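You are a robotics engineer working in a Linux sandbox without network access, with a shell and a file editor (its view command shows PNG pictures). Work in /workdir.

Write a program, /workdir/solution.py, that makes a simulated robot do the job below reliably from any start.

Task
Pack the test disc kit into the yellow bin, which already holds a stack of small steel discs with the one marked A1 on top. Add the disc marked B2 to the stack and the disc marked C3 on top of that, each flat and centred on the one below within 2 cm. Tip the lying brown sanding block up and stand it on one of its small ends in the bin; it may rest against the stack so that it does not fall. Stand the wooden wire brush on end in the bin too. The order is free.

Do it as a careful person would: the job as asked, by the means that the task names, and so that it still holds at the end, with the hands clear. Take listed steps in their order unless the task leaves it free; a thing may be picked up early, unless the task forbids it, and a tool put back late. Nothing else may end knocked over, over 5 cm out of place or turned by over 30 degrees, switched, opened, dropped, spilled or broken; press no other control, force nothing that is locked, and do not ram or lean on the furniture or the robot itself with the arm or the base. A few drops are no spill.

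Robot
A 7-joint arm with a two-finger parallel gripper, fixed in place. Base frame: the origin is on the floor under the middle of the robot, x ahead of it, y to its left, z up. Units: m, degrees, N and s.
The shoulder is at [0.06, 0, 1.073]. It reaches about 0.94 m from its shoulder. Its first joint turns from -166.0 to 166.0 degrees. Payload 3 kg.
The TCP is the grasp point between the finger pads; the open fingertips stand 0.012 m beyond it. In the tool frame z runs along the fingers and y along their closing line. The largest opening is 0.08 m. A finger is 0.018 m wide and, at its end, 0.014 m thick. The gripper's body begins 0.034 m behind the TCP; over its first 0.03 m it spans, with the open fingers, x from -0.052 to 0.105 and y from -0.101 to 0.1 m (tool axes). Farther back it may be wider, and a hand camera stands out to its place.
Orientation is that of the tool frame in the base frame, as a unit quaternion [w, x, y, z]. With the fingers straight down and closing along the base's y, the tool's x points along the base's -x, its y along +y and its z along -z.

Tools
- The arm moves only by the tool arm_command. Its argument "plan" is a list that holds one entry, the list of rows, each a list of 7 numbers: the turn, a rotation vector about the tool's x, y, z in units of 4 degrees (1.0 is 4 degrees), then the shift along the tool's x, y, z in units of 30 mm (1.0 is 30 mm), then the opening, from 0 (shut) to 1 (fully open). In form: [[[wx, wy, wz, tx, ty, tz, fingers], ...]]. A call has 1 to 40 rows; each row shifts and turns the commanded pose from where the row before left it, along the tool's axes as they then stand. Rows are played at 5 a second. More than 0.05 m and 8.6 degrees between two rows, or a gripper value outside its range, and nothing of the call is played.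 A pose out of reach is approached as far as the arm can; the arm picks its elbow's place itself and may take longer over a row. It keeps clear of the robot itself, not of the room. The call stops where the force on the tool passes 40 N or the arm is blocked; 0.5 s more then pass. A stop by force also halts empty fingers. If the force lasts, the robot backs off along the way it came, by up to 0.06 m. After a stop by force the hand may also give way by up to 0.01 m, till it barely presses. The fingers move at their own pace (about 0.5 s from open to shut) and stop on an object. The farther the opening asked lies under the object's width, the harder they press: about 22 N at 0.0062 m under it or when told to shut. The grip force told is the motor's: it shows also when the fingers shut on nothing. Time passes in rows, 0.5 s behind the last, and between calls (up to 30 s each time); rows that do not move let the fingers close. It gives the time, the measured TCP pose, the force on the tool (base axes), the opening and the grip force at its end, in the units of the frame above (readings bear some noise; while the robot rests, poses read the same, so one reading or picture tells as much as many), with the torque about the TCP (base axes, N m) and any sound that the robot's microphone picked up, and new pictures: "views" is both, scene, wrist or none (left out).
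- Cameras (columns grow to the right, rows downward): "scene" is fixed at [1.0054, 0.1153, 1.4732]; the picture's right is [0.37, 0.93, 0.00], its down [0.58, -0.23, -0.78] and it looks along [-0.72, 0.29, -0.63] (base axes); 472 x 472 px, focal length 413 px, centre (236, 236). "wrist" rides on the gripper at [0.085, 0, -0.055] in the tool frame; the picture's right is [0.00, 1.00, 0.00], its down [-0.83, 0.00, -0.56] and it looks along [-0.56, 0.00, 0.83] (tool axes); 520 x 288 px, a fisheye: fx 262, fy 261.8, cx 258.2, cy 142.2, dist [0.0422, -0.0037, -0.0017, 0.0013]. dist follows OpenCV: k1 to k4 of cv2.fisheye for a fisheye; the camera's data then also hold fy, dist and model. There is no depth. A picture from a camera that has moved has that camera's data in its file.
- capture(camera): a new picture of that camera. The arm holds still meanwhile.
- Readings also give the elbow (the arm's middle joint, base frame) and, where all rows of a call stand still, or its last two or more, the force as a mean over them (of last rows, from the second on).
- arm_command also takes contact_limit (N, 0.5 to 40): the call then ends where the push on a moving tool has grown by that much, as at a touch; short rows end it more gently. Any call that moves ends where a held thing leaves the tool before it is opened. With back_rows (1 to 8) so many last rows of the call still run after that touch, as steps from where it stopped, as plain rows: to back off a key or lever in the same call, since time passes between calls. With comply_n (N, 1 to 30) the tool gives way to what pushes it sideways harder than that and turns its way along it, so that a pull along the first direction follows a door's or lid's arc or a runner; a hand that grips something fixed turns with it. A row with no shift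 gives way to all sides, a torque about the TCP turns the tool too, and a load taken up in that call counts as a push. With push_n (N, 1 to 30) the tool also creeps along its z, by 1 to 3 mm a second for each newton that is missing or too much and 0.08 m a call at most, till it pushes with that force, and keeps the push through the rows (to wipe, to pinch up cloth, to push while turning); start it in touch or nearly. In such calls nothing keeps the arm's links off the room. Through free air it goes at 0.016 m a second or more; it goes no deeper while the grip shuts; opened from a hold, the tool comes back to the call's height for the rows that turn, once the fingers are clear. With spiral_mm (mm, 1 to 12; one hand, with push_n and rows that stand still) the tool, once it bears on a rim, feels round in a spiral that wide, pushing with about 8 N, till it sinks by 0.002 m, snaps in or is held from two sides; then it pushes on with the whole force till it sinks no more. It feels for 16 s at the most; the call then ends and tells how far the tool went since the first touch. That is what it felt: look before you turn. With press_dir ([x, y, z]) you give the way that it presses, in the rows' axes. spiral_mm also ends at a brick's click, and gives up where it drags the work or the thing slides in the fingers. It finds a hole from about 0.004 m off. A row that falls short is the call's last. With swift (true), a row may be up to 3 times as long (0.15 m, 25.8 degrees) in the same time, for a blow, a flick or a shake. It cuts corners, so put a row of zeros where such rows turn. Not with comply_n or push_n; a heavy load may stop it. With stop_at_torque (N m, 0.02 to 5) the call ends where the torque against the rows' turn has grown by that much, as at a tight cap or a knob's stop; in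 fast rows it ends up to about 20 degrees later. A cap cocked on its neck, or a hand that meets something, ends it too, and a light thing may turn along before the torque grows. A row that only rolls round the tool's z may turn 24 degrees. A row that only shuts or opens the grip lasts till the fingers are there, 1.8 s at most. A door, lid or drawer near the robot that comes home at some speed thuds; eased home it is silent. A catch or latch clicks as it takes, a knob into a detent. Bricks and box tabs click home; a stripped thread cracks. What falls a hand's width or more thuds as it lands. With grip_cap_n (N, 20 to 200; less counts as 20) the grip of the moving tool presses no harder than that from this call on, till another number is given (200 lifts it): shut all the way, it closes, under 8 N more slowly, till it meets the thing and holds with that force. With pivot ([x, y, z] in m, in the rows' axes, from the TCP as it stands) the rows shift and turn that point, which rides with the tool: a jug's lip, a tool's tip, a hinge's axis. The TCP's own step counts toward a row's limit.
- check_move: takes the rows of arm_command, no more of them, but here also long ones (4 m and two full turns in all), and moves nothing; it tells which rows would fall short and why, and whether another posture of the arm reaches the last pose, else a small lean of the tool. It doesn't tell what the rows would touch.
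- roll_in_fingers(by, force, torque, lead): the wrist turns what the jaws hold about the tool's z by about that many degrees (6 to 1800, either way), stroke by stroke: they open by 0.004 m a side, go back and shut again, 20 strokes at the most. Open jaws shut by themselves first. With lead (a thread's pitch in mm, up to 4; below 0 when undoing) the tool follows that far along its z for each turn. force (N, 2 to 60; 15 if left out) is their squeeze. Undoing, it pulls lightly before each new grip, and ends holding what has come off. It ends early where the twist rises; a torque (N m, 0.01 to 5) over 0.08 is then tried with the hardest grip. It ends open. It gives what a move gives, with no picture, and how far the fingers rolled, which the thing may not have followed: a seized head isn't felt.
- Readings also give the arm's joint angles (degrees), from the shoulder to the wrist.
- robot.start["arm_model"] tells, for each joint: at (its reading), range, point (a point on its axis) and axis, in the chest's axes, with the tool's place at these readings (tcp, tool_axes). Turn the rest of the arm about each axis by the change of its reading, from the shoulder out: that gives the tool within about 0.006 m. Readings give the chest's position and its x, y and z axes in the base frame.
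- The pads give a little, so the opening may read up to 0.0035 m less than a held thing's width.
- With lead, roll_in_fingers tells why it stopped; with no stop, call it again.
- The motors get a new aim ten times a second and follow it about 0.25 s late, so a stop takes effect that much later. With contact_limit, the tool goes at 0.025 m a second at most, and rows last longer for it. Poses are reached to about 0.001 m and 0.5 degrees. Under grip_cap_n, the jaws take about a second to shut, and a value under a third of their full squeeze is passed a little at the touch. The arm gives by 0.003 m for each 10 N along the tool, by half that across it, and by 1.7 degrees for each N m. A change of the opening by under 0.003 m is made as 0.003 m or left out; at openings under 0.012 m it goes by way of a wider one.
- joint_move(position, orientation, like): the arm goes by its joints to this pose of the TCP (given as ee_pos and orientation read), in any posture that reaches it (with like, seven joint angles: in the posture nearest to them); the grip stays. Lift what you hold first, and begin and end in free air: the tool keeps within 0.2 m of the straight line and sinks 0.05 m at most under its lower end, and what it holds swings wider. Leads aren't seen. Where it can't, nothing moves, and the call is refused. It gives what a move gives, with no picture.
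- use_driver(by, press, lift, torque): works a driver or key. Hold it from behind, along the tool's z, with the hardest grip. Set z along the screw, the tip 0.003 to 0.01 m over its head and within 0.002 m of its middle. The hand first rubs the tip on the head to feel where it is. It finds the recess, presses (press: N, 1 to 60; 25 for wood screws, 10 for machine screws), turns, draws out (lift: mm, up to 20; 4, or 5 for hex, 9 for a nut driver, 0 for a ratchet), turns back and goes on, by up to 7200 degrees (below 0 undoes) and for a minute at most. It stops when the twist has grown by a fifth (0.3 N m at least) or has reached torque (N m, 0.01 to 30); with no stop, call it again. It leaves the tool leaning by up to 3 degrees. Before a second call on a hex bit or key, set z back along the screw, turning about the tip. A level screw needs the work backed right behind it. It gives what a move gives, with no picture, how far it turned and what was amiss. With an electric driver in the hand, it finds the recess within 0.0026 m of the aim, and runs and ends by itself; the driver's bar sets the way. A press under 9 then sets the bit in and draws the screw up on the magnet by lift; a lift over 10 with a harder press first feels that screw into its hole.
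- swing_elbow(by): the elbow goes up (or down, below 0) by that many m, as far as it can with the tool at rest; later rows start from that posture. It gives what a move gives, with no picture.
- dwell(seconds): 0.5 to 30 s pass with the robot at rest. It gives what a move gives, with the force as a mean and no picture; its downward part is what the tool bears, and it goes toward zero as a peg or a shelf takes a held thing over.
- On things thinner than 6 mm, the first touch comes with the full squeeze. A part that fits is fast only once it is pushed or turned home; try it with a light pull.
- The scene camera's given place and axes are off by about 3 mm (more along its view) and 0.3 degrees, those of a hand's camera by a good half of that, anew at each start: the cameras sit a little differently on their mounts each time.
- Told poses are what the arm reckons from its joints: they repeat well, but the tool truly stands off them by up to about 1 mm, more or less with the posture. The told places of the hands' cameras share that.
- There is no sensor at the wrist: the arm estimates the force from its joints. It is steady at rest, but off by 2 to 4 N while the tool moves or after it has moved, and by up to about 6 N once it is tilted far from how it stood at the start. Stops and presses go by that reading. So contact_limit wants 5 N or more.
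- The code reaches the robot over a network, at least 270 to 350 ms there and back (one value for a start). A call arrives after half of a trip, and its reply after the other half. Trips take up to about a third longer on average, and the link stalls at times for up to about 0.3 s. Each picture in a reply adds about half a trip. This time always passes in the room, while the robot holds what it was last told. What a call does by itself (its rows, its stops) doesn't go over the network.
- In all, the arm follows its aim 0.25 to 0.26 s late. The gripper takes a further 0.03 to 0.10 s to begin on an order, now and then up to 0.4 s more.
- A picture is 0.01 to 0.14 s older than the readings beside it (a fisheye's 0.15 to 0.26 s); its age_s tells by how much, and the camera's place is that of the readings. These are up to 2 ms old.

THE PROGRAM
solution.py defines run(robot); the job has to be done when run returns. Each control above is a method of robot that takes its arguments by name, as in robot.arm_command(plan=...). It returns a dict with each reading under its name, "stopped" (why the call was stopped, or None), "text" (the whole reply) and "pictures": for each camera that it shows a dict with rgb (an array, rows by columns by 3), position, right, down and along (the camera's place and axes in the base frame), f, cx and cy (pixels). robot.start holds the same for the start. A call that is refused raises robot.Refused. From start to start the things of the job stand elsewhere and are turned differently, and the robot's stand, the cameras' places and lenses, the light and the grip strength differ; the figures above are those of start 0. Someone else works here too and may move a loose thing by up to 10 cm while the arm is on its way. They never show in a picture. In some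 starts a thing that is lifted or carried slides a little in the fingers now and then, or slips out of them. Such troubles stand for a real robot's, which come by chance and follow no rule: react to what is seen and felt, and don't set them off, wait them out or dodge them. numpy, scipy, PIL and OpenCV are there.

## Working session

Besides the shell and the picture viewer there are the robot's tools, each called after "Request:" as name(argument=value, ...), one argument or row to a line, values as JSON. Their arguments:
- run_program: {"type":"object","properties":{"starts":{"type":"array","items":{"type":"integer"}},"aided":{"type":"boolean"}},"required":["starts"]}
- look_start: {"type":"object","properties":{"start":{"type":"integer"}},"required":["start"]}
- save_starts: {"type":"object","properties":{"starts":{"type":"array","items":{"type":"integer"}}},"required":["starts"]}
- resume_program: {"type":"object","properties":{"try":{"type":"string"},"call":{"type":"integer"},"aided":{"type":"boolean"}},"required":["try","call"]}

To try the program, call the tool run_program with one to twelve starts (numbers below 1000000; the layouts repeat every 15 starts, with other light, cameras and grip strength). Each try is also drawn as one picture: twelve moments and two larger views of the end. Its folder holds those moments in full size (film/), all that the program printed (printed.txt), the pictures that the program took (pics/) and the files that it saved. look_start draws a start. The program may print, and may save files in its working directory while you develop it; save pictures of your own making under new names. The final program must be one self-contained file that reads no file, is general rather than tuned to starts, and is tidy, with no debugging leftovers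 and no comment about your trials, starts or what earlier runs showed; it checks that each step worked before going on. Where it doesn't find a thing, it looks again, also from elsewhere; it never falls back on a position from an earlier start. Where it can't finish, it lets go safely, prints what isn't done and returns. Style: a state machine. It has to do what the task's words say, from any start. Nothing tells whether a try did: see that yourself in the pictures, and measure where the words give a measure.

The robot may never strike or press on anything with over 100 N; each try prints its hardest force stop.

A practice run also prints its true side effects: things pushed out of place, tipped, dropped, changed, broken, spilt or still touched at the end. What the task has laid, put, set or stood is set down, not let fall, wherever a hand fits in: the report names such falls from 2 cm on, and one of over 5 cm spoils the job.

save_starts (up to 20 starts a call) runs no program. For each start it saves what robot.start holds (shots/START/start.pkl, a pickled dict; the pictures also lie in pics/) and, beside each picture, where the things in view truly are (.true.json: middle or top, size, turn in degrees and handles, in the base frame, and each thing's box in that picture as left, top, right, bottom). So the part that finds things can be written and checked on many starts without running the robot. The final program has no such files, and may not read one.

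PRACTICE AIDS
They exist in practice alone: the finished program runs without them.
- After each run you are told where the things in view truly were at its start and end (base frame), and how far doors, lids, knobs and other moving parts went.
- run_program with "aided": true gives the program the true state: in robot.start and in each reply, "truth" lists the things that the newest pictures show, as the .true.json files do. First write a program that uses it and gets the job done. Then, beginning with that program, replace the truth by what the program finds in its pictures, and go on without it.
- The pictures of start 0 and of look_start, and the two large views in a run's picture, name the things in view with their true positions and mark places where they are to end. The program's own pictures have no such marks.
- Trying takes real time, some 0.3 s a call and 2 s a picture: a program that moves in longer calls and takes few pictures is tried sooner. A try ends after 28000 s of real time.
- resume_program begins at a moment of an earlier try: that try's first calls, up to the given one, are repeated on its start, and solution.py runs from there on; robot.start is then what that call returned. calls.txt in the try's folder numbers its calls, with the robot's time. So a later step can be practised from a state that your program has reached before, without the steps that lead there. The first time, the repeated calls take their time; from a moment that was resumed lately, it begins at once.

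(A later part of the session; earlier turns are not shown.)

View /tmp/a.png

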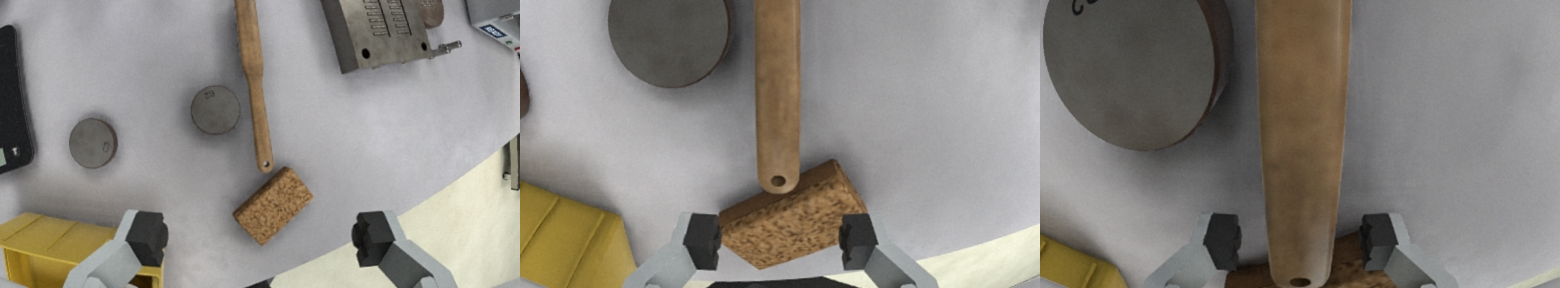

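```bash
cd /workdir; wc -l src/*.py; cat build.sh; cat src/10_geometry.py src/15_shapes.py src/20_vision.py
```

```text
  102 src/10_geometry.py
   43 src/15_shapes.py
  242 src/20_vision.py
   40 src/22_marks.py
  148 src/30_arm.py
  288 src/40_plan.py
   63 src/45_eyes.py
  454 src/50_job.py
 1380 total
#!/bin/sh
cd /workdir
cat src/*.py > solution.py
[ "$1" = dev ] && cat dev/harness.py $2 >> solution.py
python3 -m py_compile solution.py && wc -l solution.py
"""Packs the test disc kit into the yellow bin.

Discs B2 and C3 go on the stack.  The sanding block is tipped up on the table, taken again from
above and stood in the bin.  The wire brush is taken by the end of its handle, so that it swings
head down, and is stood in a back corner, where the stack and two walls keep it from falling.

Poses are pairs (position, rotation matrix) in the base frame; lengths in m, angles in degrees.
"""
from collections import Counter, namedtuple
from enum import Enum, auto
from itertools import product

import cv2
import numpy as np
from scipy import ndimage
from scipy.spatial import ConvexHull
from scipy.spatial.transform import Rotation

# ---------------------------------------------------------------------------- geometry

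X, Y, Z = np.eye(3)
DOWN = np.diag([-1.0, 1.0, -1.0])


def unit(v):
    return v / (np.linalg.norm(v, axis=-1, keepdims=True) + 1e-12)


def turn(axis, degrees):
    return Rotation.from_rotvec(unit(np.asarray(axis, float)) * np.radians(degrees)).as_matrix()


def rotation_vector(matrix):
    return np.degrees(Rotation.from_matrix(matrix).as_rotvec())


def heading(v):
    return np.degrees(np.arctan2(v[1], v[0]))


def level(v):
    return np.asarray(v, float) * [1, 1, 0]


def angle_between(a, b):
    return np.degrees(np.arccos(np.clip(unit(a) @ unit(b), -1, 1)))


def ramp(value, zero, one):
    return np.clip((value - zero) / (one - zero), 0, 1)


class Pose(namedtuple("Pose", "p R")):
    def __matmul__(self, other):
        return Pose(self.p + self.R @ other.p, self.R @ other.R)

    def inverse(self):
        return Pose(-self.R.T @ self.p, self.R.T)

    def apply(self, points):
        return np.asarray(points, float) @ self.R.T + self.p

    def shifted(self, by):
        return Pose(self.p + by, self.R)

    def at_height(self, z):
        return Pose(level(self.p) + z * Z, self.R)

    def turned(self, rotation, about=None):
        about = self.p if about is None else about
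        return Pose(about + rotation @ (self.p - about), rotation @ self.R)

    def towards(self, other, share):
        rest = rotation_vector(other.R @ self.R.T)
        return Pose(self.p + share * (other.p - self.p), turn(rest, share * np.linalg.norm(rest)) @ self.R)

    def gap(self, other):
        return np.linalg.norm(other.p - self.p), np.linalg.norm(rotation_vector(other.R @ self.R.T))


def steps_between(a, b, length, angle):
    """The poses from just after a up to b, at most so far apart."""
    distance, degrees = a.gap(b)
    count = int(max(1, np.ceil(distance / length), np.ceil(degrees / angle)))
    return [a.towards(b, (k + 1) / count) for k in range(count)]


def box_corners(xs, ys, zs):
    return np.array(list(product(xs, ys, zs)), float)


def box_surface(xs, ys, zs, spacing=0.009):
    axes = [np.linspace(a, b, int(np.ceil(abs(b - a) / spacing)) + 1) for a, b in (xs, ys, zs)]
    points = box_corners(*axes)
    return points[np.any([np.isin(points[:, k], axes[k][[0, -1]]) for k in range(3)], axis=0)]


def ring(radius, z, count):
    a = np.arange(count) * 2 * np.pi / count
    return np.column_stack([radius * np.cos(a), radius * np.sin(a), np.full(count, z)])



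# ---------------------------------------------------------------------------- shapes

TABLE = 0.80
DISC_RADIUS, DISC_FACE_RADIUS, DISC_HEIGHT = 0.034, 0.0334, 0.02
BLOCK_SIZE = np.array([0.11, 0.062, 0.03])
BIN_FLOOR, BIN_RIM, BIN_SIDE, BIN_BACK = 0.004, 0.125, 0.0705, 0.1145

# A shape stands out in one layer of a picture and is made of convex parts, given by their corners.
Shape = namedtuple("Shape", "name layer parts")


def bar(*sections):
    """A part along x with bevelled edges, from its cross sections (x, half width, bottom, top)."""
    return np.array([(x, side * (half - inset), z) for x, half, low, high in sections for side in (-1, 1)
                     for inset, z in ((0.003, low), (0, low + 0.003), (0, high - 0.003), (0.003, high))])


DISC = Shape("disc", "bright", [np.vstack([ring(DISC_RADIUS, z, 40) for z in (-0.01, 0.01)])])
BLOCK = Shape("sanding block", "wood", [bar((-0.055, 0.031, -0.015, 0.015), (0.055, 0.031, -0.015, 0.015))])

# The brush has x toward its head and z out of its back.
BRUSH = Shape("wire brush", "wood", [bar(*[(x, half, 0.005, 0.02) for x, half in outline]) for outline in (
    [(-0.1345, 0.004), (-0.132, 0.0075), (-0.128, 0.0102), (-0.12, 0.0112), (-0.085, 0.0106), (-0.014, 0.0088)],
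    [(-0.014, 0.0088), (0.005, 0.013), (0.016, 0.0145), (0.07, 0.0145), (0.12, 0.013), (0.127, 0.01), (0.132, 0.004)])])
BRISTLES = box_corners((0.016, 0.125), (-0.011, 0.011), (-0.02, 0.005))

# The bin has its origin on the table and y toward the high back wall, where the stack is.
BIN = Shape("bin", "yellow", [
    box_corners((-0.0735, 0.0735), (-0.115, 0.1175), (0, 0.065)),
    box_corners((-0.0735, 0.0735), (BIN_BACK, 0.1175), (0, BIN_RIM)),
    box_corners((-0.074, -BIN_SIDE), (-0.115, 0.1175), (0, BIN_RIM)),
    box_corners((BIN_SIDE, 0.074), (-0.115, 0.1175), (0, BIN_RIM))])


def parts_at(shape, pose):
    return [pose.apply(part) for part in shape.parts]


def finger_parts(width):
    return [np.vstack([box_corners((-0.0105, 0.0105), (s * width / 2, s * (width / 2 + thick)), [z])
                       for z, thick in ((0.012, 0.014), (-0.025, 0.027), (-0.036, 0.027))]) for s in (-1, 1)]


# ---------------------------------------------------------------------------- seeing


class View:
    """One picture: its camera and the layers that are searched.  What is hidden reads as nan."""

    def __init__(self, picture, hidden=(), mount_error=np.zeros(3)):
        self.axes = Rotation.from_matrix([picture[k] for k in ("right", "down", "along")]).as_matrix()
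        self.eye = picture["position"] + mount_error @ self.axes
        self.focal = np.array([picture["f"], picture.get("fy", picture["f"])])
        self.centre = np.array([picture["cx"], picture["cy"]]) - 0.5
        self.dist = picture["dist"] if picture.get("model") == "fisheye" else None

        rgb = cv2.GaussianBlur(np.asarray(picture["rgb"], np.float32), (0, 0), 0.7)
        peak = rgb.max(2)
        grey = rgb[(np.ptp(rgb, axis=2) < 0.3 * peak) & (peak > 70) & (peak < 250)]
        rgb /= np.median(grey, axis=0) if len(grey) else 150
        red, green, blue = rgb.transpose(2, 0, 1)
        warmth = (red - blue) / (red + blue + 0.12)
        hue = (red - green) / np.maximum(red - blue, 0.01)
        bright, tint = np.log(blue + 0.15), np.ptp(rgb, axis=2) / (rgb.max(2) + 0.1)
        steep = np.hypot(*np.gradient(cv2.GaussianBlur(bright, (0, 0), 1.0)))
        busy = ndimage.binary_closing((steep > 0.018) | (blue < 0.45) | (tint > 0.22), np.ones((7, 7)), border_value=1)
        patches, _ = ndimage.label(~busy)
        self.layers = {
            "bright": bright,
            "tint": tint,
            "bare": (~busy & (np.bincount(patches.ravel())[patches] > 700)).astype(np.float32),
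            "blue": ramp(warmth, -0.12, -0.24),
            "yellow": ramp(warmth, 0.1, 0.45) * ramp(hue, 0.42, 0.32) * ramp(hue, 0.0, 0.1),
            "wood": ramp(warmth, 0.04, 0.22) * ramp(hue, 0.29, 0.39) * ramp(hue, 0.8, 0.65) * ramp(red, 0.15, 0.35)}
        self.hide(hidden)

    def covered_by(self, parts):
        mask = np.zeros(self.layers["tint"].shape, np.uint8)
        for part in parts:
            cv2.fillConvexPoly(mask, cv2.convexHull(self.pixels(part).round().astype(np.int32)), 1)
        return mask > 0

    def hide(self, parts):
        mask = ndimage.maximum_filter(self.covered_by(parts), 7)
        for layer in self.layers.values():
            layer[mask] = np.nan

    def pixels(self, points):
        seen = (points - self.eye) @ self.axes.T
        aside = np.hypot(seen[..., 0], seen[..., 1]) + 1e-9
        angle = np.minimum(np.arctan2(aside, seen[..., 2]), 1.5)
        radius = np.tan(angle) if self.dist is None else angle * np.polyval([*self.dist[::-1], 1], angle ** 2)
        return seen[..., :2] * (radius / aside)[..., None] * self.focal + self.centre

    def at_pixels(self, layer, pixels):
        return ndimage.map_coordinates(self.layers[layer], [pixels[..., 1], pixels[..., 0]], order=1, cval=np.nan)

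    def at(self, layer, points):
        return self.at_pixels(layer, self.pixels(points))


def mean_of_seen(values, unseen=0.0):
    count = np.isfinite(values).sum(0)
    return np.where(count > 0, np.nansum(values, axis=0) / np.maximum(count, 1), unseen)


def level_grid(centre, half, spacing):
    steps = np.arange(-round(half / spacing), round(half / spacing) + 1) * spacing
    return centre + steps[:, None, None] * X + steps[None, :, None] * Y


def silhouette(shape, eye):
    """Points on the shape's outline as seen from eye, and outward directions there (shape's frame)."""
    if shape is DISC:
        outward = ring(1, 0, 60)
        return DISC_FACE_RADIUS * outward + DISC_HEIGHT / 2 * Z, outward
    ahead = unit(np.vstack(shape.parts).mean(0) - eye)
    side = unit(np.cross(ahead, np.eye(3)[np.abs(ahead).argmin()]))
    across = np.column_stack([side, np.cross(ahead, side)])

    def flat(points):
        return (points - eye) @ across / np.maximum((points - eye) @ ahead, 0.01)[:, None]

    parts = shape.parts + [BRISTLES] * (shape is BRUSH and bool(eye[2] < 0))
    hulls = [ConvexHull(flat(part)) for part in parts]
    found = []
    for part, hull in zip(parts, hulls):
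        corners = part[hull.vertices]
        sides = np.roll(corners, -1, axis=0) - corners
        lengths = np.linalg.norm(flat(corners + sides) - flat(corners), axis=1)
        ends = np.cumsum(lengths)
        along = np.arange(0.003, ends[-1], 0.008)
        k = np.searchsorted(ends, along)
        points = corners[k] + sides[k] * (1 - (ends[k] - along) / lengths[k])[:, None]
        outward = unit(np.cross(sides[k], points - eye))
        probe = flat(points + 0.0005 * outward)
        covered = np.any([(probe @ h.equations[:, :2].T + h.equations[:, 2]).max(1) < 0 for h in hulls], axis=0)
        if part is BRISTLES:
            found.append((points[covered], -outward[covered]))
        else:
            found.append((points[~covered], outward[~covered]))
    return tuple(np.vstack(column) for column in zip(*found))


def edge_offsets(shape, pose, view, reach):
    """For the outline's points in view: where they are, their normals in the picture, how many
    pixels farther out the picture's edge lies, and how clear that edge is (0 to 1)."""
    eye = pose.inverse().apply(view.eye)
    points, outward = silhouette(shape, eye)
    pixels = view.pixels(pose.apply(points))
    along = np.cross(Z, outward) if shape is DISC else np.cross(points - eye, outward)
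    normals = unit(view.pixels(pose.apply(points + 0.001 * unit(along))) - pixels)[:, ::-1] * [1, -1]
    normals *= np.sign(np.sum(normals * (view.pixels(pose.apply(points + 0.001 * outward)) - pixels), 1))[:, None]
    steps = np.arange(-reach - 2, reach + 2.1, 0.25)
    profile = view.at_pixels(shape.layer, pixels[:, None] + steps[:, None] * normals[:, None])
    seen = np.isfinite(profile[:, np.abs(steps) < 3]).all(1)
    fall = np.nan_to_num(-ndimage.gaussian_filter1d(profile, 2.5, axis=1, order=1) * 4)
    if shape is DISC:
        flank_shows = np.sum(outward * unit(eye - points), axis=1) > 0.05
        fall = np.where(flank_shows[:, None], fall, np.abs(fall)) * 4
    best = (fall * np.exp(-0.5 * (steps / reach) ** 2)).argmax(1)
    clarity = ramp(fall[np.arange(len(best)), best], 0.04, 0.16)
    return pose.apply(points)[seen], normals[seen], steps[best][seen], clarity[seen]


def agreement(shape, pose, view):
    """The share of the outline in view that lies on an edge; nan where little of it is in view."""
    points, _, offsets, clarity = edge_offsets(shape, pose, view, 3)
    if len(points) < 20:
        return np.nan
    slack = 1.5 + 0.002 * view.focal[0] / np.linalg.norm(points - view.eye, axis=1)
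    return np.mean(clarity * (np.abs(offsets) < slack))


def fits(shape, pose, views):
    return float(mean_of_seen(np.array([agreement(shape, pose, view) for view in views])))


def fit(shape, pose, views, play, axes=np.eye(3), reaches=(8, 5, 3, 3, 2, 2)):
    """Moves the shape till its outline lies on the edges in the views.  play tells how far it may
    be off along (m) and about (degrees) each of the axes."""
    play = np.array(play, float) * np.repeat([1, np.pi / 180], 3)
    total = np.zeros(6)
    for reach in reaches:
        slopes, offsets, weights = [], [], []
        for view in views:
            points, normals, offset, clarity = edge_offsets(shape, pose, view, reach)
            moves = [*axes.T] + [np.cross(axis, points - pose.p) for axis in axes.T]
            shifts = [(view.pixels(points + 1e-4 * move) - view.pixels(points)) / 1e-4 for move in moves]
            slopes.append(np.column_stack([np.sum(shift * normals, axis=1) for shift in shifts]) * play)
            offsets.append(offset)
            weights.append(clarity)
        slopes, offsets, weights = map(np.concatenate, (slopes, offsets, weights))
        step = np.zeros(6)
        for spread in np.geomspace(reach, 1, 5):
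            weighted = slopes.T * 0.1 * weights / (1 + ((offsets - slopes @ step) / spread) ** 2)
            step = np.linalg.solve(weighted @ slopes + np.eye(6), weighted @ offsets - total)
        total += step
        shift, spin = (step * play).reshape(2, 3) @ axes.T
        pose = pose.turned(Rotation.from_rotvec(spin).as_matrix()).shifted(shift)
    return pose


ON_A_LEVEL = (0.03, 0.03, 0, 0, 0, 20)


def peaks(score, count, apart):
    tops = np.argwhere(score == ndimage.maximum_filter(score, apart))
    return [tuple(k) for k in tops[np.argsort(-score[tuple(tops.T)])[:count]]]


def find_yellow(view, centre, half):
    """The middle of the largest yellow patch, if it is large enough to be the bin."""
    spacing = 0.005
    grid = level_grid(level(centre) + (TABLE + BIN_RIM / 2) * Z, half, spacing)
    patches, _ = ndimage.label(view.at("yellow", grid) > 0.5)
    sizes = np.bincount(patches[patches > 0], minlength=1)
    return grid[patches == sizes.argmax()].mean(0) if sizes.max() * spacing ** 2 > 0.008 else None


def find_discs(views, centre, half, top, count):
    """The likeliest places of a disc with its top face at that height: [(score, pose)]."""
    spacing = 0.0025
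    grid, scores = level_grid(level(centre) + top * Z, half, spacing), []
    inner = np.linalg.norm(level_grid(np.zeros(3), 0.024, spacing), axis=2) < 0.024
    inner = (inner / inner.sum()).astype(np.float32)
    for view in views:
        bright = view.at("bright", grid)
        slope = np.nan_to_num(np.stack(np.gradient(bright), axis=2))
        steep = np.linalg.norm(slope, axis=2)
        slope *= (ramp(steep, 0.01, 0.06) / (steep + 1e-9))[..., None]
        score = np.zeros(bright.shape, np.float32)
        for dx, dy, _ in ring(1, 0, 32):
            edge = np.abs(slope @ [dx, dy]) - np.abs(slope @ [-dy, dx])
            score += np.roll(edge, np.round(-DISC_RADIUS / spacing * np.array([dx, dy])).astype(int), (0, 1)) / 32
        unlike = 0.5 * ramp(steep, 0.03, 0.1) + ramp(np.nan_to_num(view.at("tint", grid)), 0.25, 0.6)
        scores.append(np.where(np.isnan(bright), np.nan, score - cv2.filter2D(unlike, -1, inner)))
    score = mean_of_seen(np.array(scores), -1)
    return [(score[k], Pose(grid[k] - DISC_HEIGHT / 2 * Z, np.eye(3))) for k in peaks(score, count, 21)]


def find_shape(shape, rest, views, centre, half):
    """The likeliest poses of a shape whose height and tilt are those of rest: [(score, pose)]."""
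    if shape is DISC:
        return find_discs(views, centre, half, rest.p[2] + DISC_HEIGHT / 2, 4)
    spacing = 0.003
    parts = [part @ rest.R.T for part in shape.parts]
    radius = max(np.linalg.norm(level(part), axis=1).max() for part in parts) + 0.025
    middle = round(radius / spacing)
    grid = level_grid(level(centre) + (rest.p[2] + np.vstack(parts)[:, 2].max() - 0.004) * Z, half + radius, spacing)
    layer = mean_of_seen(np.array([view.at(shape.layer, grid) for view in views]), 0.2).astype(np.float32)
    best = (-np.inf, None)
    for yaw in range(0, 360, 5):
        inside = np.zeros((2 * middle + 1,) * 2, np.uint8)
        for part in parts:
            corners = ((part @ turn(Z, yaw).T)[:, 1::-1] / spacing + middle) * 8
            cv2.fillConvexPoly(inside, cv2.convexHull(corners.round().astype(np.int32)), 1, shift=3)
        gap = cv2.distanceTransform(1 - inside, cv2.DIST_L2, 3)
        around = (gap > 0) & (gap < 6)
        kernel = (inside / inside.sum() - around / around.sum()).astype(np.float32)
        score = cv2.matchTemplate(layer, kernel, cv2.TM_CCORR)
        i, j = np.unravel_index(score.argmax(), score.shape)
        if score[i, j] > best[0]:
            best = score[i, j], Pose(level(grid[i + middle, j + middle]) + rest.p[2] * Z, turn(Z, yaw) @ rest.R)
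    return [best]


def wood_match(brush, view):
    """How many more pixels of wood than of other things the brush's wood would cover at this pose."""
    mask = view.covered_by(parts_at(BRUSH, brush))
    if brush.inverse().apply(view.eye)[2] < 0:
        mask &= ~view.covered_by([brush.apply(BRISTLES)])
    return np.nansum(2 * view.layers["wood"][mask] - 1)


def locate(shape, rests, views, centre, half=0.13):
    """The poses near centre at which the shape's outline fits the views, the best first."""
    poses = [pose for rest in rests for score, pose in find_shape(shape, rest, views, centre, half) if score > 0.15]
    if shape is BIN or shape is BRUSH:
        poses += [pose.turned(turn(Z, 180)) for pose in poses]
    poses = [fit(shape, pose, views, ON_A_LEVEL) for pose in poses]
    scores = np.array([fits(shape, pose, views) for pose in poses])
    return [poses[k] for k in np.argsort(-scores) if scores[k] > 0.72]
```

```bash
cd /workdir; cat src/22_marks.py src/30_arm.py src/45_eyes.py
```

```text
# The marks as printed near a disc's rim, one character for each 0.7 mm.
MARK_NAMES = ("B2", "C3")
MARK_PRINT = """
    .++++++++.....+####+..  .....+##+.......+##+..
    .###+++###...+##++##+.  ...+#######...+######.
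    .##.....##+..+#...+##.  ..##+....+#+..##+.+##+
    .##.....##........+#+.  ..##......++..+....##.
    .##+...+#+.......+##+.  .+#+..............+##.
    .########+......+##+..  .+#+............+###+.
    .##+++++##+....+##+...  .+#+............+###+.
    .##.....+##...+##+....  .+##...............##+
    .##.....+##..+##+.....  ..##+.....++..++...###
    .##+...++##..###+++++.  ..+##+...+##.+##+.+##+
    .#########...########.  ...+#######+..#######.
    .++++++++....++++++++.  ....++##++.....+###+..
"""


def read_mark(disc, views):
    """The mark on top of the disc, or None where it cannot be told."""
    ink = np.array([[[".+#".index(c) for c in word] for word in line.split()]
                    for line in MARK_PRINT.strip().splitlines()], np.float32).swapaxes(0, 1)
    patch = level_grid(DISC_HEIGHT / 2 * Z - 0.0235 * Y, 0.0112, 0.0007).swapaxes(0, 1)[::-1][6:-6]
    likeness = []
    for view in views:
        pose = fit(DISC, disc, [view], (0.003, 0.003, 0.001, 0, 0, 0), reaches=(3, 2, 2))
        blur = 1.1 * np.linalg.norm(view.eye - pose.p) / view.focal[0] / 0.0007
        crops = [view.at("bright", pose.p + patch @ turn(Z, yaw).T) for yaw in range(0, 360, 4)]
        crops = [crop for crop in crops if np.isfinite(crop).all() and crop.std() > 0.01]
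        if crops:
            prints = [-cv2.GaussianBlur(np.pad(mark, 2), (0, 0), blur) for mark in ink]
            likeness.append([max(cv2.matchTemplate(crop, printed, cv2.TM_CCOEFF_NORMED).max() for crop in crops)
                             for printed in prints])
    legible = [scores for scores in likeness if max(scores) > 0.75]
    if not legible:
        return None
    scores = np.mean(legible, axis=0)
    return MARK_NAMES[scores.argmax()] if np.ptp(scores) > 0.1 else None

# ---------------------------------------------------------------------------- the arm

FULL_OPENING = 0.08
CAMERA_AT = np.array([0.085, 0.0, -0.055])
STRAIN_LIMIT = 1.0


class Kinematics:
    """The arm's model, for many postures at once (angles in radians)."""

    def __init__(self, start):
        model, axes = start["arm_model"], np.array(start["chest axes"])
        chest = np.array(start["chest position"])
        self.zero = np.radians(model["at"])
        self.low, self.high = np.radians(model["range"]).T
        self.points = np.array(model["point"]) @ axes + chest
        self.axes = unit(np.array(model["axis"]) @ axes)
        self.tool = Pose(np.array(model["tcp"]) @ axes + chest, (np.array(model["tool_axes"]) @ axes).T)
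        self.shoulder = self.points[1]

    def forward(self, q):
        """Tool positions and rotations, and each joint's axis and a point on it."""
        rotation, shift = np.tile(np.eye(3), (len(q), 1, 1)), np.zeros((len(q), 3))
        axes, points = np.empty((2, len(q), 7, 3))
        for k, (axis, point) in enumerate(zip(self.axes, self.points)):
            axes[:, k], points[:, k] = rotation @ axis, rotation @ point + shift
            angle, cross = (q[:, k] - self.zero[k])[:, None, None], np.cross(np.eye(3), axis)
            rotation = rotation @ (np.eye(3) + np.sin(angle) * cross + (1 - np.cos(angle)) * (cross @ cross))
            shift = points[:, k] - rotation @ point
        return rotation @ self.tool.p + shift, rotation @ self.tool.R, axes, points

    def links(self, q):
        """Centres and radii of balls that cover the arm from its elbow to its last joint."""
        _, _, axes, points = self.forward(q)
        balls = [(points[:, 5] - back * axes[:, 4] + aside * axes[:, 5], radius) for back, aside, radius in (
            (0, -0.01, 0.058), (0, 0.035, 0.058), (0, 0.08, 0.058), (0.07, 0.08, 0.04), (0.12, 0.08, 0.04),
            (0.17, 0.08, 0.04), (0.2, 0, 0.065), (0.3, 0, 0.065))]
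        balls += [(points[:, 3], 0.09), (points[:, 6] - 0.13 * axes[:, 6], 0.06)]
        centres, radii = zip(*balls)
        return np.stack(centres, axis=1), np.array(radii)

    def excursion(self, q):
        return (2 * q - self.low - self.high) / (self.high - self.low)

    def follow(self, poses, q, rounds=30):
        """Postures for the poses, each sought from its q, and their strain (below 1 is usable)."""
        p, R, q = np.array([a.p for a in poses]), np.array([a.R for a in poses]), np.array(q)
        for k in range(rounds):
            now, frame, axes, points = self.forward(q)
            miss = np.hstack([p - now, 0.3 * Rotation.from_matrix(R @ frame.swapaxes(1, 2)).as_rotvec()])
            Jt = np.concatenate([np.cross(axes, now[:, None] - points), 0.3 * axes], axis=2)
            J = Jt.swapaxes(1, 2)
            ease = -0.25 * self.excursion(q) ** 5
            ease[:, 2] -= 0.15 * q[:, 2]
            ease = ease[..., None] * (k < rounds - 6)
            step = (ease + Jt @ np.linalg.solve(J @ Jt + 2e-4 * np.eye(6), miss[..., None] - J @ ease))[..., 0]
            q = np.clip(q + step / np.maximum(1, np.abs(step).max(1, keepdims=True) / 0.4), self.low, self.high)
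            q[:, 3] = np.maximum(q[:, 3], np.radians(30))
        worst = np.max([(np.abs(self.excursion(q)).max(1) / 0.96) ** 8,
                        (0.025 / np.linalg.svd(J, compute_uv=False)[:, -1]) ** 2,
                        (np.degrees(q[:, 2]) / 70) ** 2], axis=0)
        return q, worst + 500 * np.linalg.norm(miss, axis=1)

    def solve(self, poses):
        """The easiest elbow-up posture for each pose, and its strain."""
        wrists = list(product((-70, 0, 70), (-160, -45, 70)))
        seeds = np.radians([[heading(a.p - self.shoulder), 20, 0, 100, q5, 70, q7]
                            for a in poses for q5, q7 in wrists])
        q, strain = self.follow([a for a in poses for _ in wrists], seeds)
        best = strain.reshape(len(poses), -1).argmin(1) + len(wrists) * np.arange(len(poses))
        return q[best], strain[best]


class Arm:
    """Moves the tool through poses and keeps the last readings."""

    def __init__(self, robot):
        self.robot, self.reading = robot, robot.start
        self.model = Kinematics(robot.start)
        self.opening = FULL_OPENING

    @property
    def pose(self):
        w, x, y, z = self.reading["orientation"]
        return Pose(np.array(self.reading["ee_pos"]), Rotation.from_quat([x, y, z, w]).as_matrix())

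    @property
    def joints(self):
        return np.radians(self.reading["joint angles"])

    @property
    def width(self):
        return self.reading["gripper_width"]

    def rows(self, route, length, angle):
        rows, last = [], self.pose
        for goal in route:
            for pose in steps_between(last, goal, length, angle):
                step = last.inverse() @ pose
                rows.append([*rotation_vector(step.R) / 4, *step.p / 0.03, self.opening / FULL_OPENING])
                last = pose
        return np.array(rows).tolist()

    def strain_along(self, *route):
        """The worst strain to expect on straight lines through the poses."""
        q, last, worst = [self.joints], self.pose, 0
        for goal in route:
            for pose in steps_between(last, goal, 0.05, 14):
                q, strain = self.model.follow([pose], q, rounds=8)
                worst = max(worst, strain[0])
            last = goal
        return worst

    def can_follow(self, *route):
        try:
            return "would fall short" not in self.robot.check_move(plan=[self.rows(route, 0.15, 30)])
        except self.robot.Refused:
            return False

    def move(self, *route, speed=0.15, **options):
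        """Goes through the poses on straight lines; tells whether it got to the last."""
        rows = self.rows(route, speed / 5, 7)
        for k in range(0, len(rows), 40):
            self.reading = self.robot.arm_command(plan=[rows[k:k + 40]], **options)
            if self.reading["stopped"]:
                return False
        distance, degrees = self.pose.gap(route[-1])
        return distance < 0.006 and degrees < 2.5

    def jump(self, pose, posture):
        """Goes to the pose by the joints; only for free air, well above everything."""
        x, y, z, w = Rotation.from_matrix(pose.R).as_quat().tolist()
        try:
            self.reading = self.robot.joint_move(position=pose.p.tolist(), orientation=[w, x, y, z],
                                                 like=np.degrees(posture).tolist())
        except self.robot.Refused:
            return False
        return not self.reading["stopped"] and self.pose.gap(pose)[0] < 0.006

    def feel(self, *route, speed=0.025, limit=8):
        """A slow move that ends at the first touch."""
        return self.move(*route, speed=speed, contact_limit=limit)

    def set_fingers(self, opening, rows=4, **options):
        self.opening = opening
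        self.reading = self.robot.arm_command(plan=[[[0, 0, 0, 0, 0, 0, opening / FULL_OPENING]] * rows], **options)



# ---------------------------------------------------------------------------- taking pictures


class Eyes:
    def __init__(self, arm):
        self.arm, self.mount_error = arm, np.zeros(3)

    def scene(self, hidden=()):
        return View(self.arm.robot.capture(camera="scene")["pictures"]["scene"], hidden)

    def wrist(self):
        fingers = [self.arm.pose.apply(part) for part in finger_parts(self.arm.width)]
        return View(self.arm.robot.capture(camera="wrist")["pictures"]["wrist"], fingers, self.mount_error)

    def look(self, target, offset, lowest, rolls=range(0, 360, 30)):
        """A wrist view of the target from about that offset, with the hand no lower than lowest."""
        arm = self.arm
        outward = level(target + offset - arm.model.shoulder)
        for reach in (0.78, 0.68, 0.55):
            eye = target + offset - unit(outward) * max(0, np.linalg.norm(outward) - reach)
            ahead, poses = unit(target - eye), []
            for roll in rolls:
                side = unit(np.cross(ahead, turn(Z, roll) @ X))
                rotation = np.column_stack([np.cross(side, ahead), side, ahead]) @ turn(Y, 28)
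                poses.append(above(Pose(eye - rotation @ CAMERA_AT, rotation), (), lowest))
            postures, strain = arm.model.solve(poses)
            for k in np.argsort(strain + travel(arm.joints, postures))[:3]:
                if strain[k] < STRAIN_LIMIT and self.rise(lowest) and arm.jump(poses[k], postures[k]):
                    return self.wrist()
        return None

    def rise(self, lowest):
        """Lifts the empty hand into free air, drawing it in a little where straight up is out of reach."""
        arm = self.arm
        goal = above(arm.pose, (), lowest)
        if goal.gap(arm.pose)[0] < 0.01:
            return True
        inward = unit(level(arm.model.shoulder - goal.p))
        goals = [goal.shifted(inward * by) for by in (0, 0.04, 0.1)]
        return arm.move(next((goal for goal in goals if arm.can_follow(goal)), goals[-1]))

    def calibrate(self, rests, centre, views):
        """Finds how far the wrist camera is off its told place, from views of one disc with the hand
        turned different ways.  Returns the disc's true pose, or None where too few views show it."""
        seen = [(view, fit(DISC, disc, [view], (0.01, 0.01, 0.03, 0, 0, 0)))
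                for view in views for disc in locate(DISC, rests, [view], centre, 0.06)[:1]]
        seen = [(view, disc) for view, disc in seen if agreement(DISC, disc, view) > 0.8]
        if len(seen) < 3:
            return None
        middle = np.mean([disc.p for _, disc in seen], axis=0)
        rest = min(rests, key=lambda rest: abs(rest.p[2] - middle[2])).shifted(level(middle))
        rows = np.vstack([np.hstack([np.eye(3)[:, :2], -view.axes.T]) for view, _ in seen])
        misses = np.concatenate([disc.p - rest.p for _, disc in seen])
        answer = np.linalg.solve(rows.T @ rows + np.diag([0, 0, 0.1, 0.1, 2]), rows.T @ misses)
        if np.abs(rows @ answer - misses).max() > 0.008:
            return None
        self.mount_error = self.mount_error + answer[2:]
        for view in views:
            view.eye = view.eye + answer[2:] @ view.axes
        return rest.shifted(np.append(answer[:2], 0))
```

```bash
cd /workdir; cat src/40_plan.py
```

```text
# ---------------------------------------------------------------------------- planning

CLUTTER_TOP = TABLE + 0.05
JAR_TOP = TABLE + 0.115
CLEAR_OF_ALL = TABLE + 0.145
FREE_AIR = CLEAR_OF_ALL + 0.05
APPROACH = 0.06

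HAND = np.vstack([box_surface((-0.021, 0.021), (-0.102, 0.102), (-0.06, -0.034)),
                  box_surface((-0.027, 0.027), (-0.102, 0.102), (-0.115, -0.06)),
                  box_surface((-0.052, -0.03), (-0.016, 0.016), (-0.086, -0.046)),
                  box_surface((0.075, 0.105), (-0.013, 0.013), (-0.085, -0.048)),
                  box_surface((-0.036, 0.036), (-0.088, -0.04), (-0.16, -0.115)),
                  *[ring(0.046, z, 32) for z in np.arange(-0.2, -0.105, 0.01)]])


def hand_points(opening):
    fingers = [box_surface((-0.0095, 0.0095), (s * opening / 2, s * (opening / 2 + thick)), zs, 0.007)
               for s in (-1, 1) for thick, zs in ((0.016, (0, 0.012)), (0.021, (-0.012, 0)), (0.027, (-0.034, -0.012)))]
    return np.vstack([HAND, *fingers])


def box_distance(beyond):
    """Signed distance from a box, given how far the points lie beyond it along each axis."""
    return np.linalg.norm(np.maximum(beyond, 0), axis=-1) + np.minimum(beyond.max(-1), 0)


class Room:
    """What the hand keeps clear of: solids that are known well, and the clutter round one thing.

    Clutter is whatever is not bare table, nor the thing or its shadow.  It is taken as low, but
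    for the jars with blue lids."""

    SPACING, HALF = 0.004, 0.3

    def __init__(self, solids, views, shape, pose):
        self.solids = solids
        grid = level_grid(level(pose.p), self.HALF, self.SPACING)
        self.corner = grid[0, 0]
        low = ~np.any([view.at("bare", grid + (TABLE + 0.02) * Z) > 0.5 for view in views], axis=0)
        aside = -np.max([depth_inside(part, grid) for part in parts_at(shape, pose)], axis=0)
        low = ndimage.binary_opening(low & (aside > 0.014))
        low = ndimage.binary_closing(ndimage.binary_propagation(low & (aside > 0.03), mask=low), iterations=3)
        jars = mean_of_seen(np.array([view.at("blue", grid + (JAR_TOP - 0.01) * Z) for view in views])) > 0.6
        jars = ndimage.binary_dilation(ndimage.binary_opening(jars), iterations=2)
        self.low, self.jars = self.distances(low), self.distances(jars)

    def distances(self, taken):
        if not taken.any():
            return np.ones(taken.shape)
        return (ndimage.distance_transform_edt(~taken) - ndimage.distance_transform_edt(taken)) * self.SPACING

    def from_map(self, distances, top, points):
        cells = np.moveaxis(points - self.corner, -1, 0)[:2] / self.SPACING
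        aside = ndimage.map_coordinates(distances, cells, order=1, cval=1.0)
        return box_distance(np.stack([aside, points[..., 2] - top], axis=-1))

    def from_clutter(self, points):
        return self.from_map(self.low, CLUTTER_TOP, points)

    def from_solids(self, points):
        nearest = self.from_map(self.jars, JAR_TOP, points)
        for shape, pose in self.solids:
            local = pose.inverse().apply(points)
            if shape is DISC:
                beyond = [np.linalg.norm(local[..., :2], axis=-1) - DISC_RADIUS, np.abs(local[..., 2]) - DISC_HEIGHT / 2]
                nearest = np.minimum(nearest, box_distance(np.stack(beyond, axis=-1)))
                continue
            for part in shape.parts:
                nearest = np.minimum(nearest, box_distance(np.maximum(part.min(0) - local, local - part.max(0))))
        return nearest

    def crowding(self, poses, points):
        """Near 0 where the points are in the open at all the poses, over 1 where they may touch."""
        points = np.vstack([pose.apply(points) for pose in poses])
        points = points[points[:, 2] < max([JAR_TOP] + [np.vstack(parts_at(*s))[:, 2].max() for s in self.solids]) + 0.03]
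        if not len(points):
            return 0.0
        solid, clutter = self.from_solids(points).min(), self.from_clutter(points).min()
        if solid < 0.001 or points[:, 2].min() < TABLE + 0.002:
            return np.inf
        return (np.exp((0.003 - solid) / 0.008) + 3 * ramp(solid, 0.004, 0.001)
                + np.exp(-max(clutter, 0) / 0.008) + 100 * max(-clutter, 0))


def depth_inside(corners, points):
    """How far the points lie inside the outline that the corners have from above."""
    sides = ConvexHull(corners[:, :2]).equations
    return -(points[..., :2] @ sides[:, :2].T + sides[:, 2]).max(-1)


def backed_off(tool, by=APPROACH):
    return tool.shifted(-by * tool.R[:, 2])


def overhead(tool):
    return above(backed_off(tool), (), FREE_AIR)


def above(tool, load, lowest=CLEAR_OF_ALL):
    """The tool at this pose or straight above it, with all of the hand and its load that high."""
    points = tool.apply(np.vstack([HAND, *finger_parts(FULL_OPENING), *load]))
    return tool.shifted(max(0, lowest - points[:, 2].min()) * Z)


# A grip is the tool's pose in the thing's frame, and the thing's pose in the tool's once lifted.
Grip = namedtuple("Grip", "tool held swings")
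# A move takes a thing, by one of the grips on any of its like poses, to one of the goals (cost, pose).
Move = namedtuple("Move", "shape opening width grips likes goals")
Plan = namedtuple("Plan", "cost crowding thing grip posture")


def firm_grip(point, rotation):
    tool = Pose(np.array(point, float), rotation)
    return Grip(tool, tool.inverse(), False)


def spun(pose, step):
    return [pose.turned(turn(Z, yaw)) for yaw in range(0, 360, step)]


def stack_move(disc, below):
    grips = [firm_grip((0, 0, 0.009), turn(Y, pitch) @ DOWN) for pitch in (0, -9, 9, -18, 18, -27, 27)]
    goals = [(0, goal) for goal in spun(below.shifted(DISC_HEIGHT * Z), 15)]
    return Move(DISC, FULL_OPENING, 2 * DISC_RADIUS, grips, spun(disc, 15), goals)


ON_END, ON_SIDE = turn(Y, -90), turn(X, 90)


def tip_move(block, spots):
    """The hand leans toward the end that comes up, and as far the other way after the quarter turn."""
    flat = abs(block.R[2, 2]) > 0.7
    width, height = BLOCK_SIZE[[1, 2] if flat else [2, 1]]
    upright = np.eye(3) if flat else ON_SIDE.T
    grips = [firm_grip(upright @ [0.03, 0, height / 2 - 0.01], upright @ turn(Y, lean) @ turn(Z, side) @ DOWN)
             for lean, side in ((35, 0), (45, 0), (25, 180))]
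    goals = [(cost, goal) for cost, spot in spots
             for goal in spun(Pose(level(spot) + (TABLE + BLOCK_SIZE[0] / 2) * Z, ON_END), 20)]
    return Move(BLOCK, min(FULL_OPENING, width + 0.025), width, grips, spun(block, 180), goals)


def free_spots(room, block, table):
    """Places near the block where it can stand: on the table, clear of things, away from the edge."""
    spots = level_grid(level(block.p) + (TABLE + 0.01) * Z, 0.12, 0.03).reshape(-1, 3)
    space = np.minimum(room.from_clutter(spots), room.from_solids(spots))
    inside, away = depth_inside(table, spots), np.linalg.norm(level(spots - block.p), axis=1)
    cost = ramp(space, 0.12, 0.04) + ramp(inside, 0.1, 0.02) + 2 * away
    usable = np.flatnonzero((away < 0.001) | ((space > 0.05) & (inside > 0.04)))
    return [(cost[k], spots[k]) for k in usable[np.argsort(cost[usable])[:8]]]


def drag_move(model, room, move, thing, table):
    """Draws a lying thing, with the fingertips on its top, to where the hand has room for the move."""
    corners = np.vstack(move.shape.parts)
    body = box_surface(*np.column_stack([corners.min(0), corners.max(0)]) * 0.9)
    top = np.vstack(parts_at(move.shape, thing))[:, 2].max()
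    tips = Pose(thing.apply(0.06 * X * (move.shape is BRUSH)), turn(Z, heading(thing.R[:, 0])) @ DOWN).at_height(top + 0.012)
    goals = []
    for shift, yaw in product([offset for radius in (0.04, 0.08, 0.12) for offset in ring(radius, 0, 12)], (0, -30, 30)):
        goal = thing.turned(turn(Z, yaw), tips.p).shifted(shift)
        way = np.vstack([pose.apply(body) for pose in steps_between(thing, goal, 0.02, 10)])
        if depth_inside(table, goal.p) > 0.035 and min(room.from_clutter(way).min(), room.from_solids(way).min()) > 0:
            likes = [goal @ thing.inverse() @ like for like in move.likes]
            cost, crowding, _ = weigh_picks(model, room, move, list(product(likes, move.grips[:5])))
            if np.isfinite(cost).any() and crowding[cost.argmin()] < 1:
                goals.append(((cost + crowding).min() + 4 * np.linalg.norm(shift) + abs(yaw) / 100, goal))
    grips = [firm_grip(*thing.inverse() @ tips.turned(turn(Z, yaw))) for yaw in (-90, 90)]
    return Move(move.shape, 0.055, 0, grips, [thing], sorted(goals, key=lambda goal: goal[0])[:6])


def block_move(block, box):
    grips = [firm_grip((0.042, 0, 0), ON_END.T @ turn(X, pitch) @ turn(Z, 90) @ DOWN) for pitch in (0, -10, 10)]
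    goal = box @ Pose(np.array([0, -0.03, BIN_FLOOR + BLOCK_SIZE[0] / 2]), ON_END)
    return Move(BLOCK, 0.055, BLOCK_SIZE[2], grips, spun(block, 180), [(0, pose) for pose in spun(goal, 90)])


BRUSH_GRIP = np.array([-0.11, 0, 0.012])
BRUSH_FOOT = np.array([0.132, 0, 0.0125])
BRUSH_SAG = 30  # friction in the fingers stops the swinging brush about this far from the vertical
HEAD_DOWN = np.column_stack([-Z, -X, Y])
# Ways to hold the brush: the hand's turn about the fingers, and a swing that keeps the head in view.
BRUSH_HOLDS = ((0, 12), (0, 0), (0, -10), (180, -5), (180, -17))
# Ways to stand the brush between the stack and the side wall: cost, turn, and the foot's x and y.
CORNER_STANDS = ((0, 0, 0.051, 0.09), (0.3, 12, 0.0485, 0.092))


def swinging_grip(roll, pitch, side, swing):
    """A light grip on the handle's end; the brush is to hang that far from the line of the fingers."""
    hanging = turn(Z, side) @ turn(Y, -swing) @ np.column_stack([Z, Y, -X])
    return Grip(Pose(BRUSH_GRIP, turn(X, roll) @ turn(Z, side) @ DOWN @ turn(Y, pitch)),
                Pose(-hanging @ BRUSH_GRIP, hanging), True)


def brush_move(brush, box, stack):
    grips = [swinging_grip(roll, pitch, *hold)
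             for roll in (0, -15, 15) for pitch in (0, -15, 15, 30) for hold in BRUSH_HOLDS]
    goals = []
    for side, (cost, yaw, x, y) in product((-1, 1), CORNER_STANDS):
        crowded = max(side * box.inverse().apply(disc.p)[0] for disc in stack)
        rotation = turn(Z, side * yaw) @ HEAD_DOWN
        foot = np.array([side * (x + crowded / 2), y, BIN_FLOOR])
        goals.append((cost + 100 * crowded, box @ Pose(foot - rotation @ BRUSH_FOOT, rotation)))
    return Move(BRUSH, 0.05, 0.0228, grips, [brush], goals)


def handle_arc(brush, tool, degrees):
    """The hand's way as it raises the brush's handle by that angle about the lowest edge of the head,
    which stays put on the table while the handle turns in the fingers."""
    edges = brush.apply([(0.125, 0, -0.02), (0.132, 0, 0.007)])
    edge, hinge = edges[edges[:, 2].argmin()], tool.R[:, 1] * np.sign(tool.R[:, 1] @ brush.R[:, 1])
    return [Pose(tool.turned(turn(hinge, angle), edge).p, tool.R) for angle in np.linspace(0, degrees, 7)[1:]]


def lift_route(shape, thing, grip, shoulder):
    """What is held firmly goes straight up.  The brush is raised about its head; in the air the hand
    then tilts on till it has the wanted swing."""
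    tool = thing @ grip.tool
    if not grip.swings:
        return [above(tool, parts_at(shape, grip.held))]
    arc = handle_arc(thing, tool, 90 - BRUSH_SAG)
    inward = level(shoulder - arc[-1].p)
    spare = max(0, np.linalg.norm(inward) - 0.6)
    high = arc[-1].at_height(CLEAR_OF_ALL + 0.25)
    sagging = turn(thing.R[:, 1], 90 - BRUSH_SAG) @ thing.R
    return [*arc, high.shifted(unit(inward) * spare / 2),
            Pose(high.p + unit(inward) * spare, sagging @ grip.held.R.T)]


def weigh(model, room, routes, opening):
    """For each route of tool poses, which begins with its lowest: its cost, how crowded it is, and
    the posture at each of its poses."""
    hand = hand_points(opening)
    crowding = np.array([room.crowding([route[0], backed_off(route[0], APPROACH / 2), backed_off(route[0]), route[1]], hand)
                         for route in routes])
    cost, postures = np.full(len(routes), np.inf), np.zeros((len(routes), len(routes[0]), 7))
    free = np.flatnonzero(np.isfinite(crowding))
    if len(free):
        q, strain = model.solve([routes[k][0] for k in free])
        centres, radii = model.links(q)
        space = (np.minimum(room.from_solids(centres), centres[..., 2] - CLUTTER_TOP) - radii).min(1)
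        crowding[free] += np.where(space > 0.003, 3 * ramp(space, 0.02, 0.003), np.inf)
        postures[free, 0] = q
        for stage in range(1, len(routes[0])):
            q, later = model.follow([routes[k][stage] for k in free], q, rounds=16)
            postures[free, stage], strain = q, np.maximum(strain, later)
        lean = np.array([angle_between(routes[k][0].R[:, 2], -Z) for k in free])
        cost[free] = np.where(strain < STRAIN_LIMIT, crowding[free] + strain + lean / 100, np.inf)
    return cost, crowding, postures


def weigh_picks(model, room, move, picks):
    routes = [[thing @ grip.tool, overhead(thing @ grip.tool), *lift_route(move.shape, thing, grip, model.shoulder)]
              for thing, grip in picks]
    return weigh(model, room, routes, move.opening)


def weigh_goals(model, room, move, held):
    tools = [goal @ held.inverse() for _, goal in move.goals]
    cost, _, postures = weigh(model, room, [[tool, above(tool, parts_at(move.shape, held))] for tool in tools], move.opening)
    return cost + [extra for extra, _ in move.goals], postures[:, 1]


def travel(start, ends):
    return 0.15 * np.abs(ends - start).max(-1)


def make_plan(model, room, move, banned=()):
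    """The easiest way to take the thing that also lets it be put down, or None."""
    picks = [(thing, grip) for thing in move.likes for grip in move.grips
             if not any((thing @ grip.tool).gap(tool)[0] < 0.01 and (thing @ grip.tool).gap(tool)[1] < 25 for tool in banned)]
    if not picks or not move.goals:
        return None
    cost, crowding, postures = weigh_picks(model, room, move, picks)
    best, goals = None, {}
    for k in np.argsort(cost)[:np.isfinite(cost).sum()]:
        if best and cost[k] > best.cost:
            break
        thing, grip = picks[k]
        key = grip.held.R.tobytes()
        if key not in goals:
            goals[key] = weigh_goals(model, room, move, grip.held)
        total = cost[k] + np.min(goals[key][0] + travel(postures[k, -1], goals[key][1]))
        if total < (best.cost if best else np.inf):
            best = Plan(total, crowding[k], thing, grip, postures[k, 1])
    return best
```

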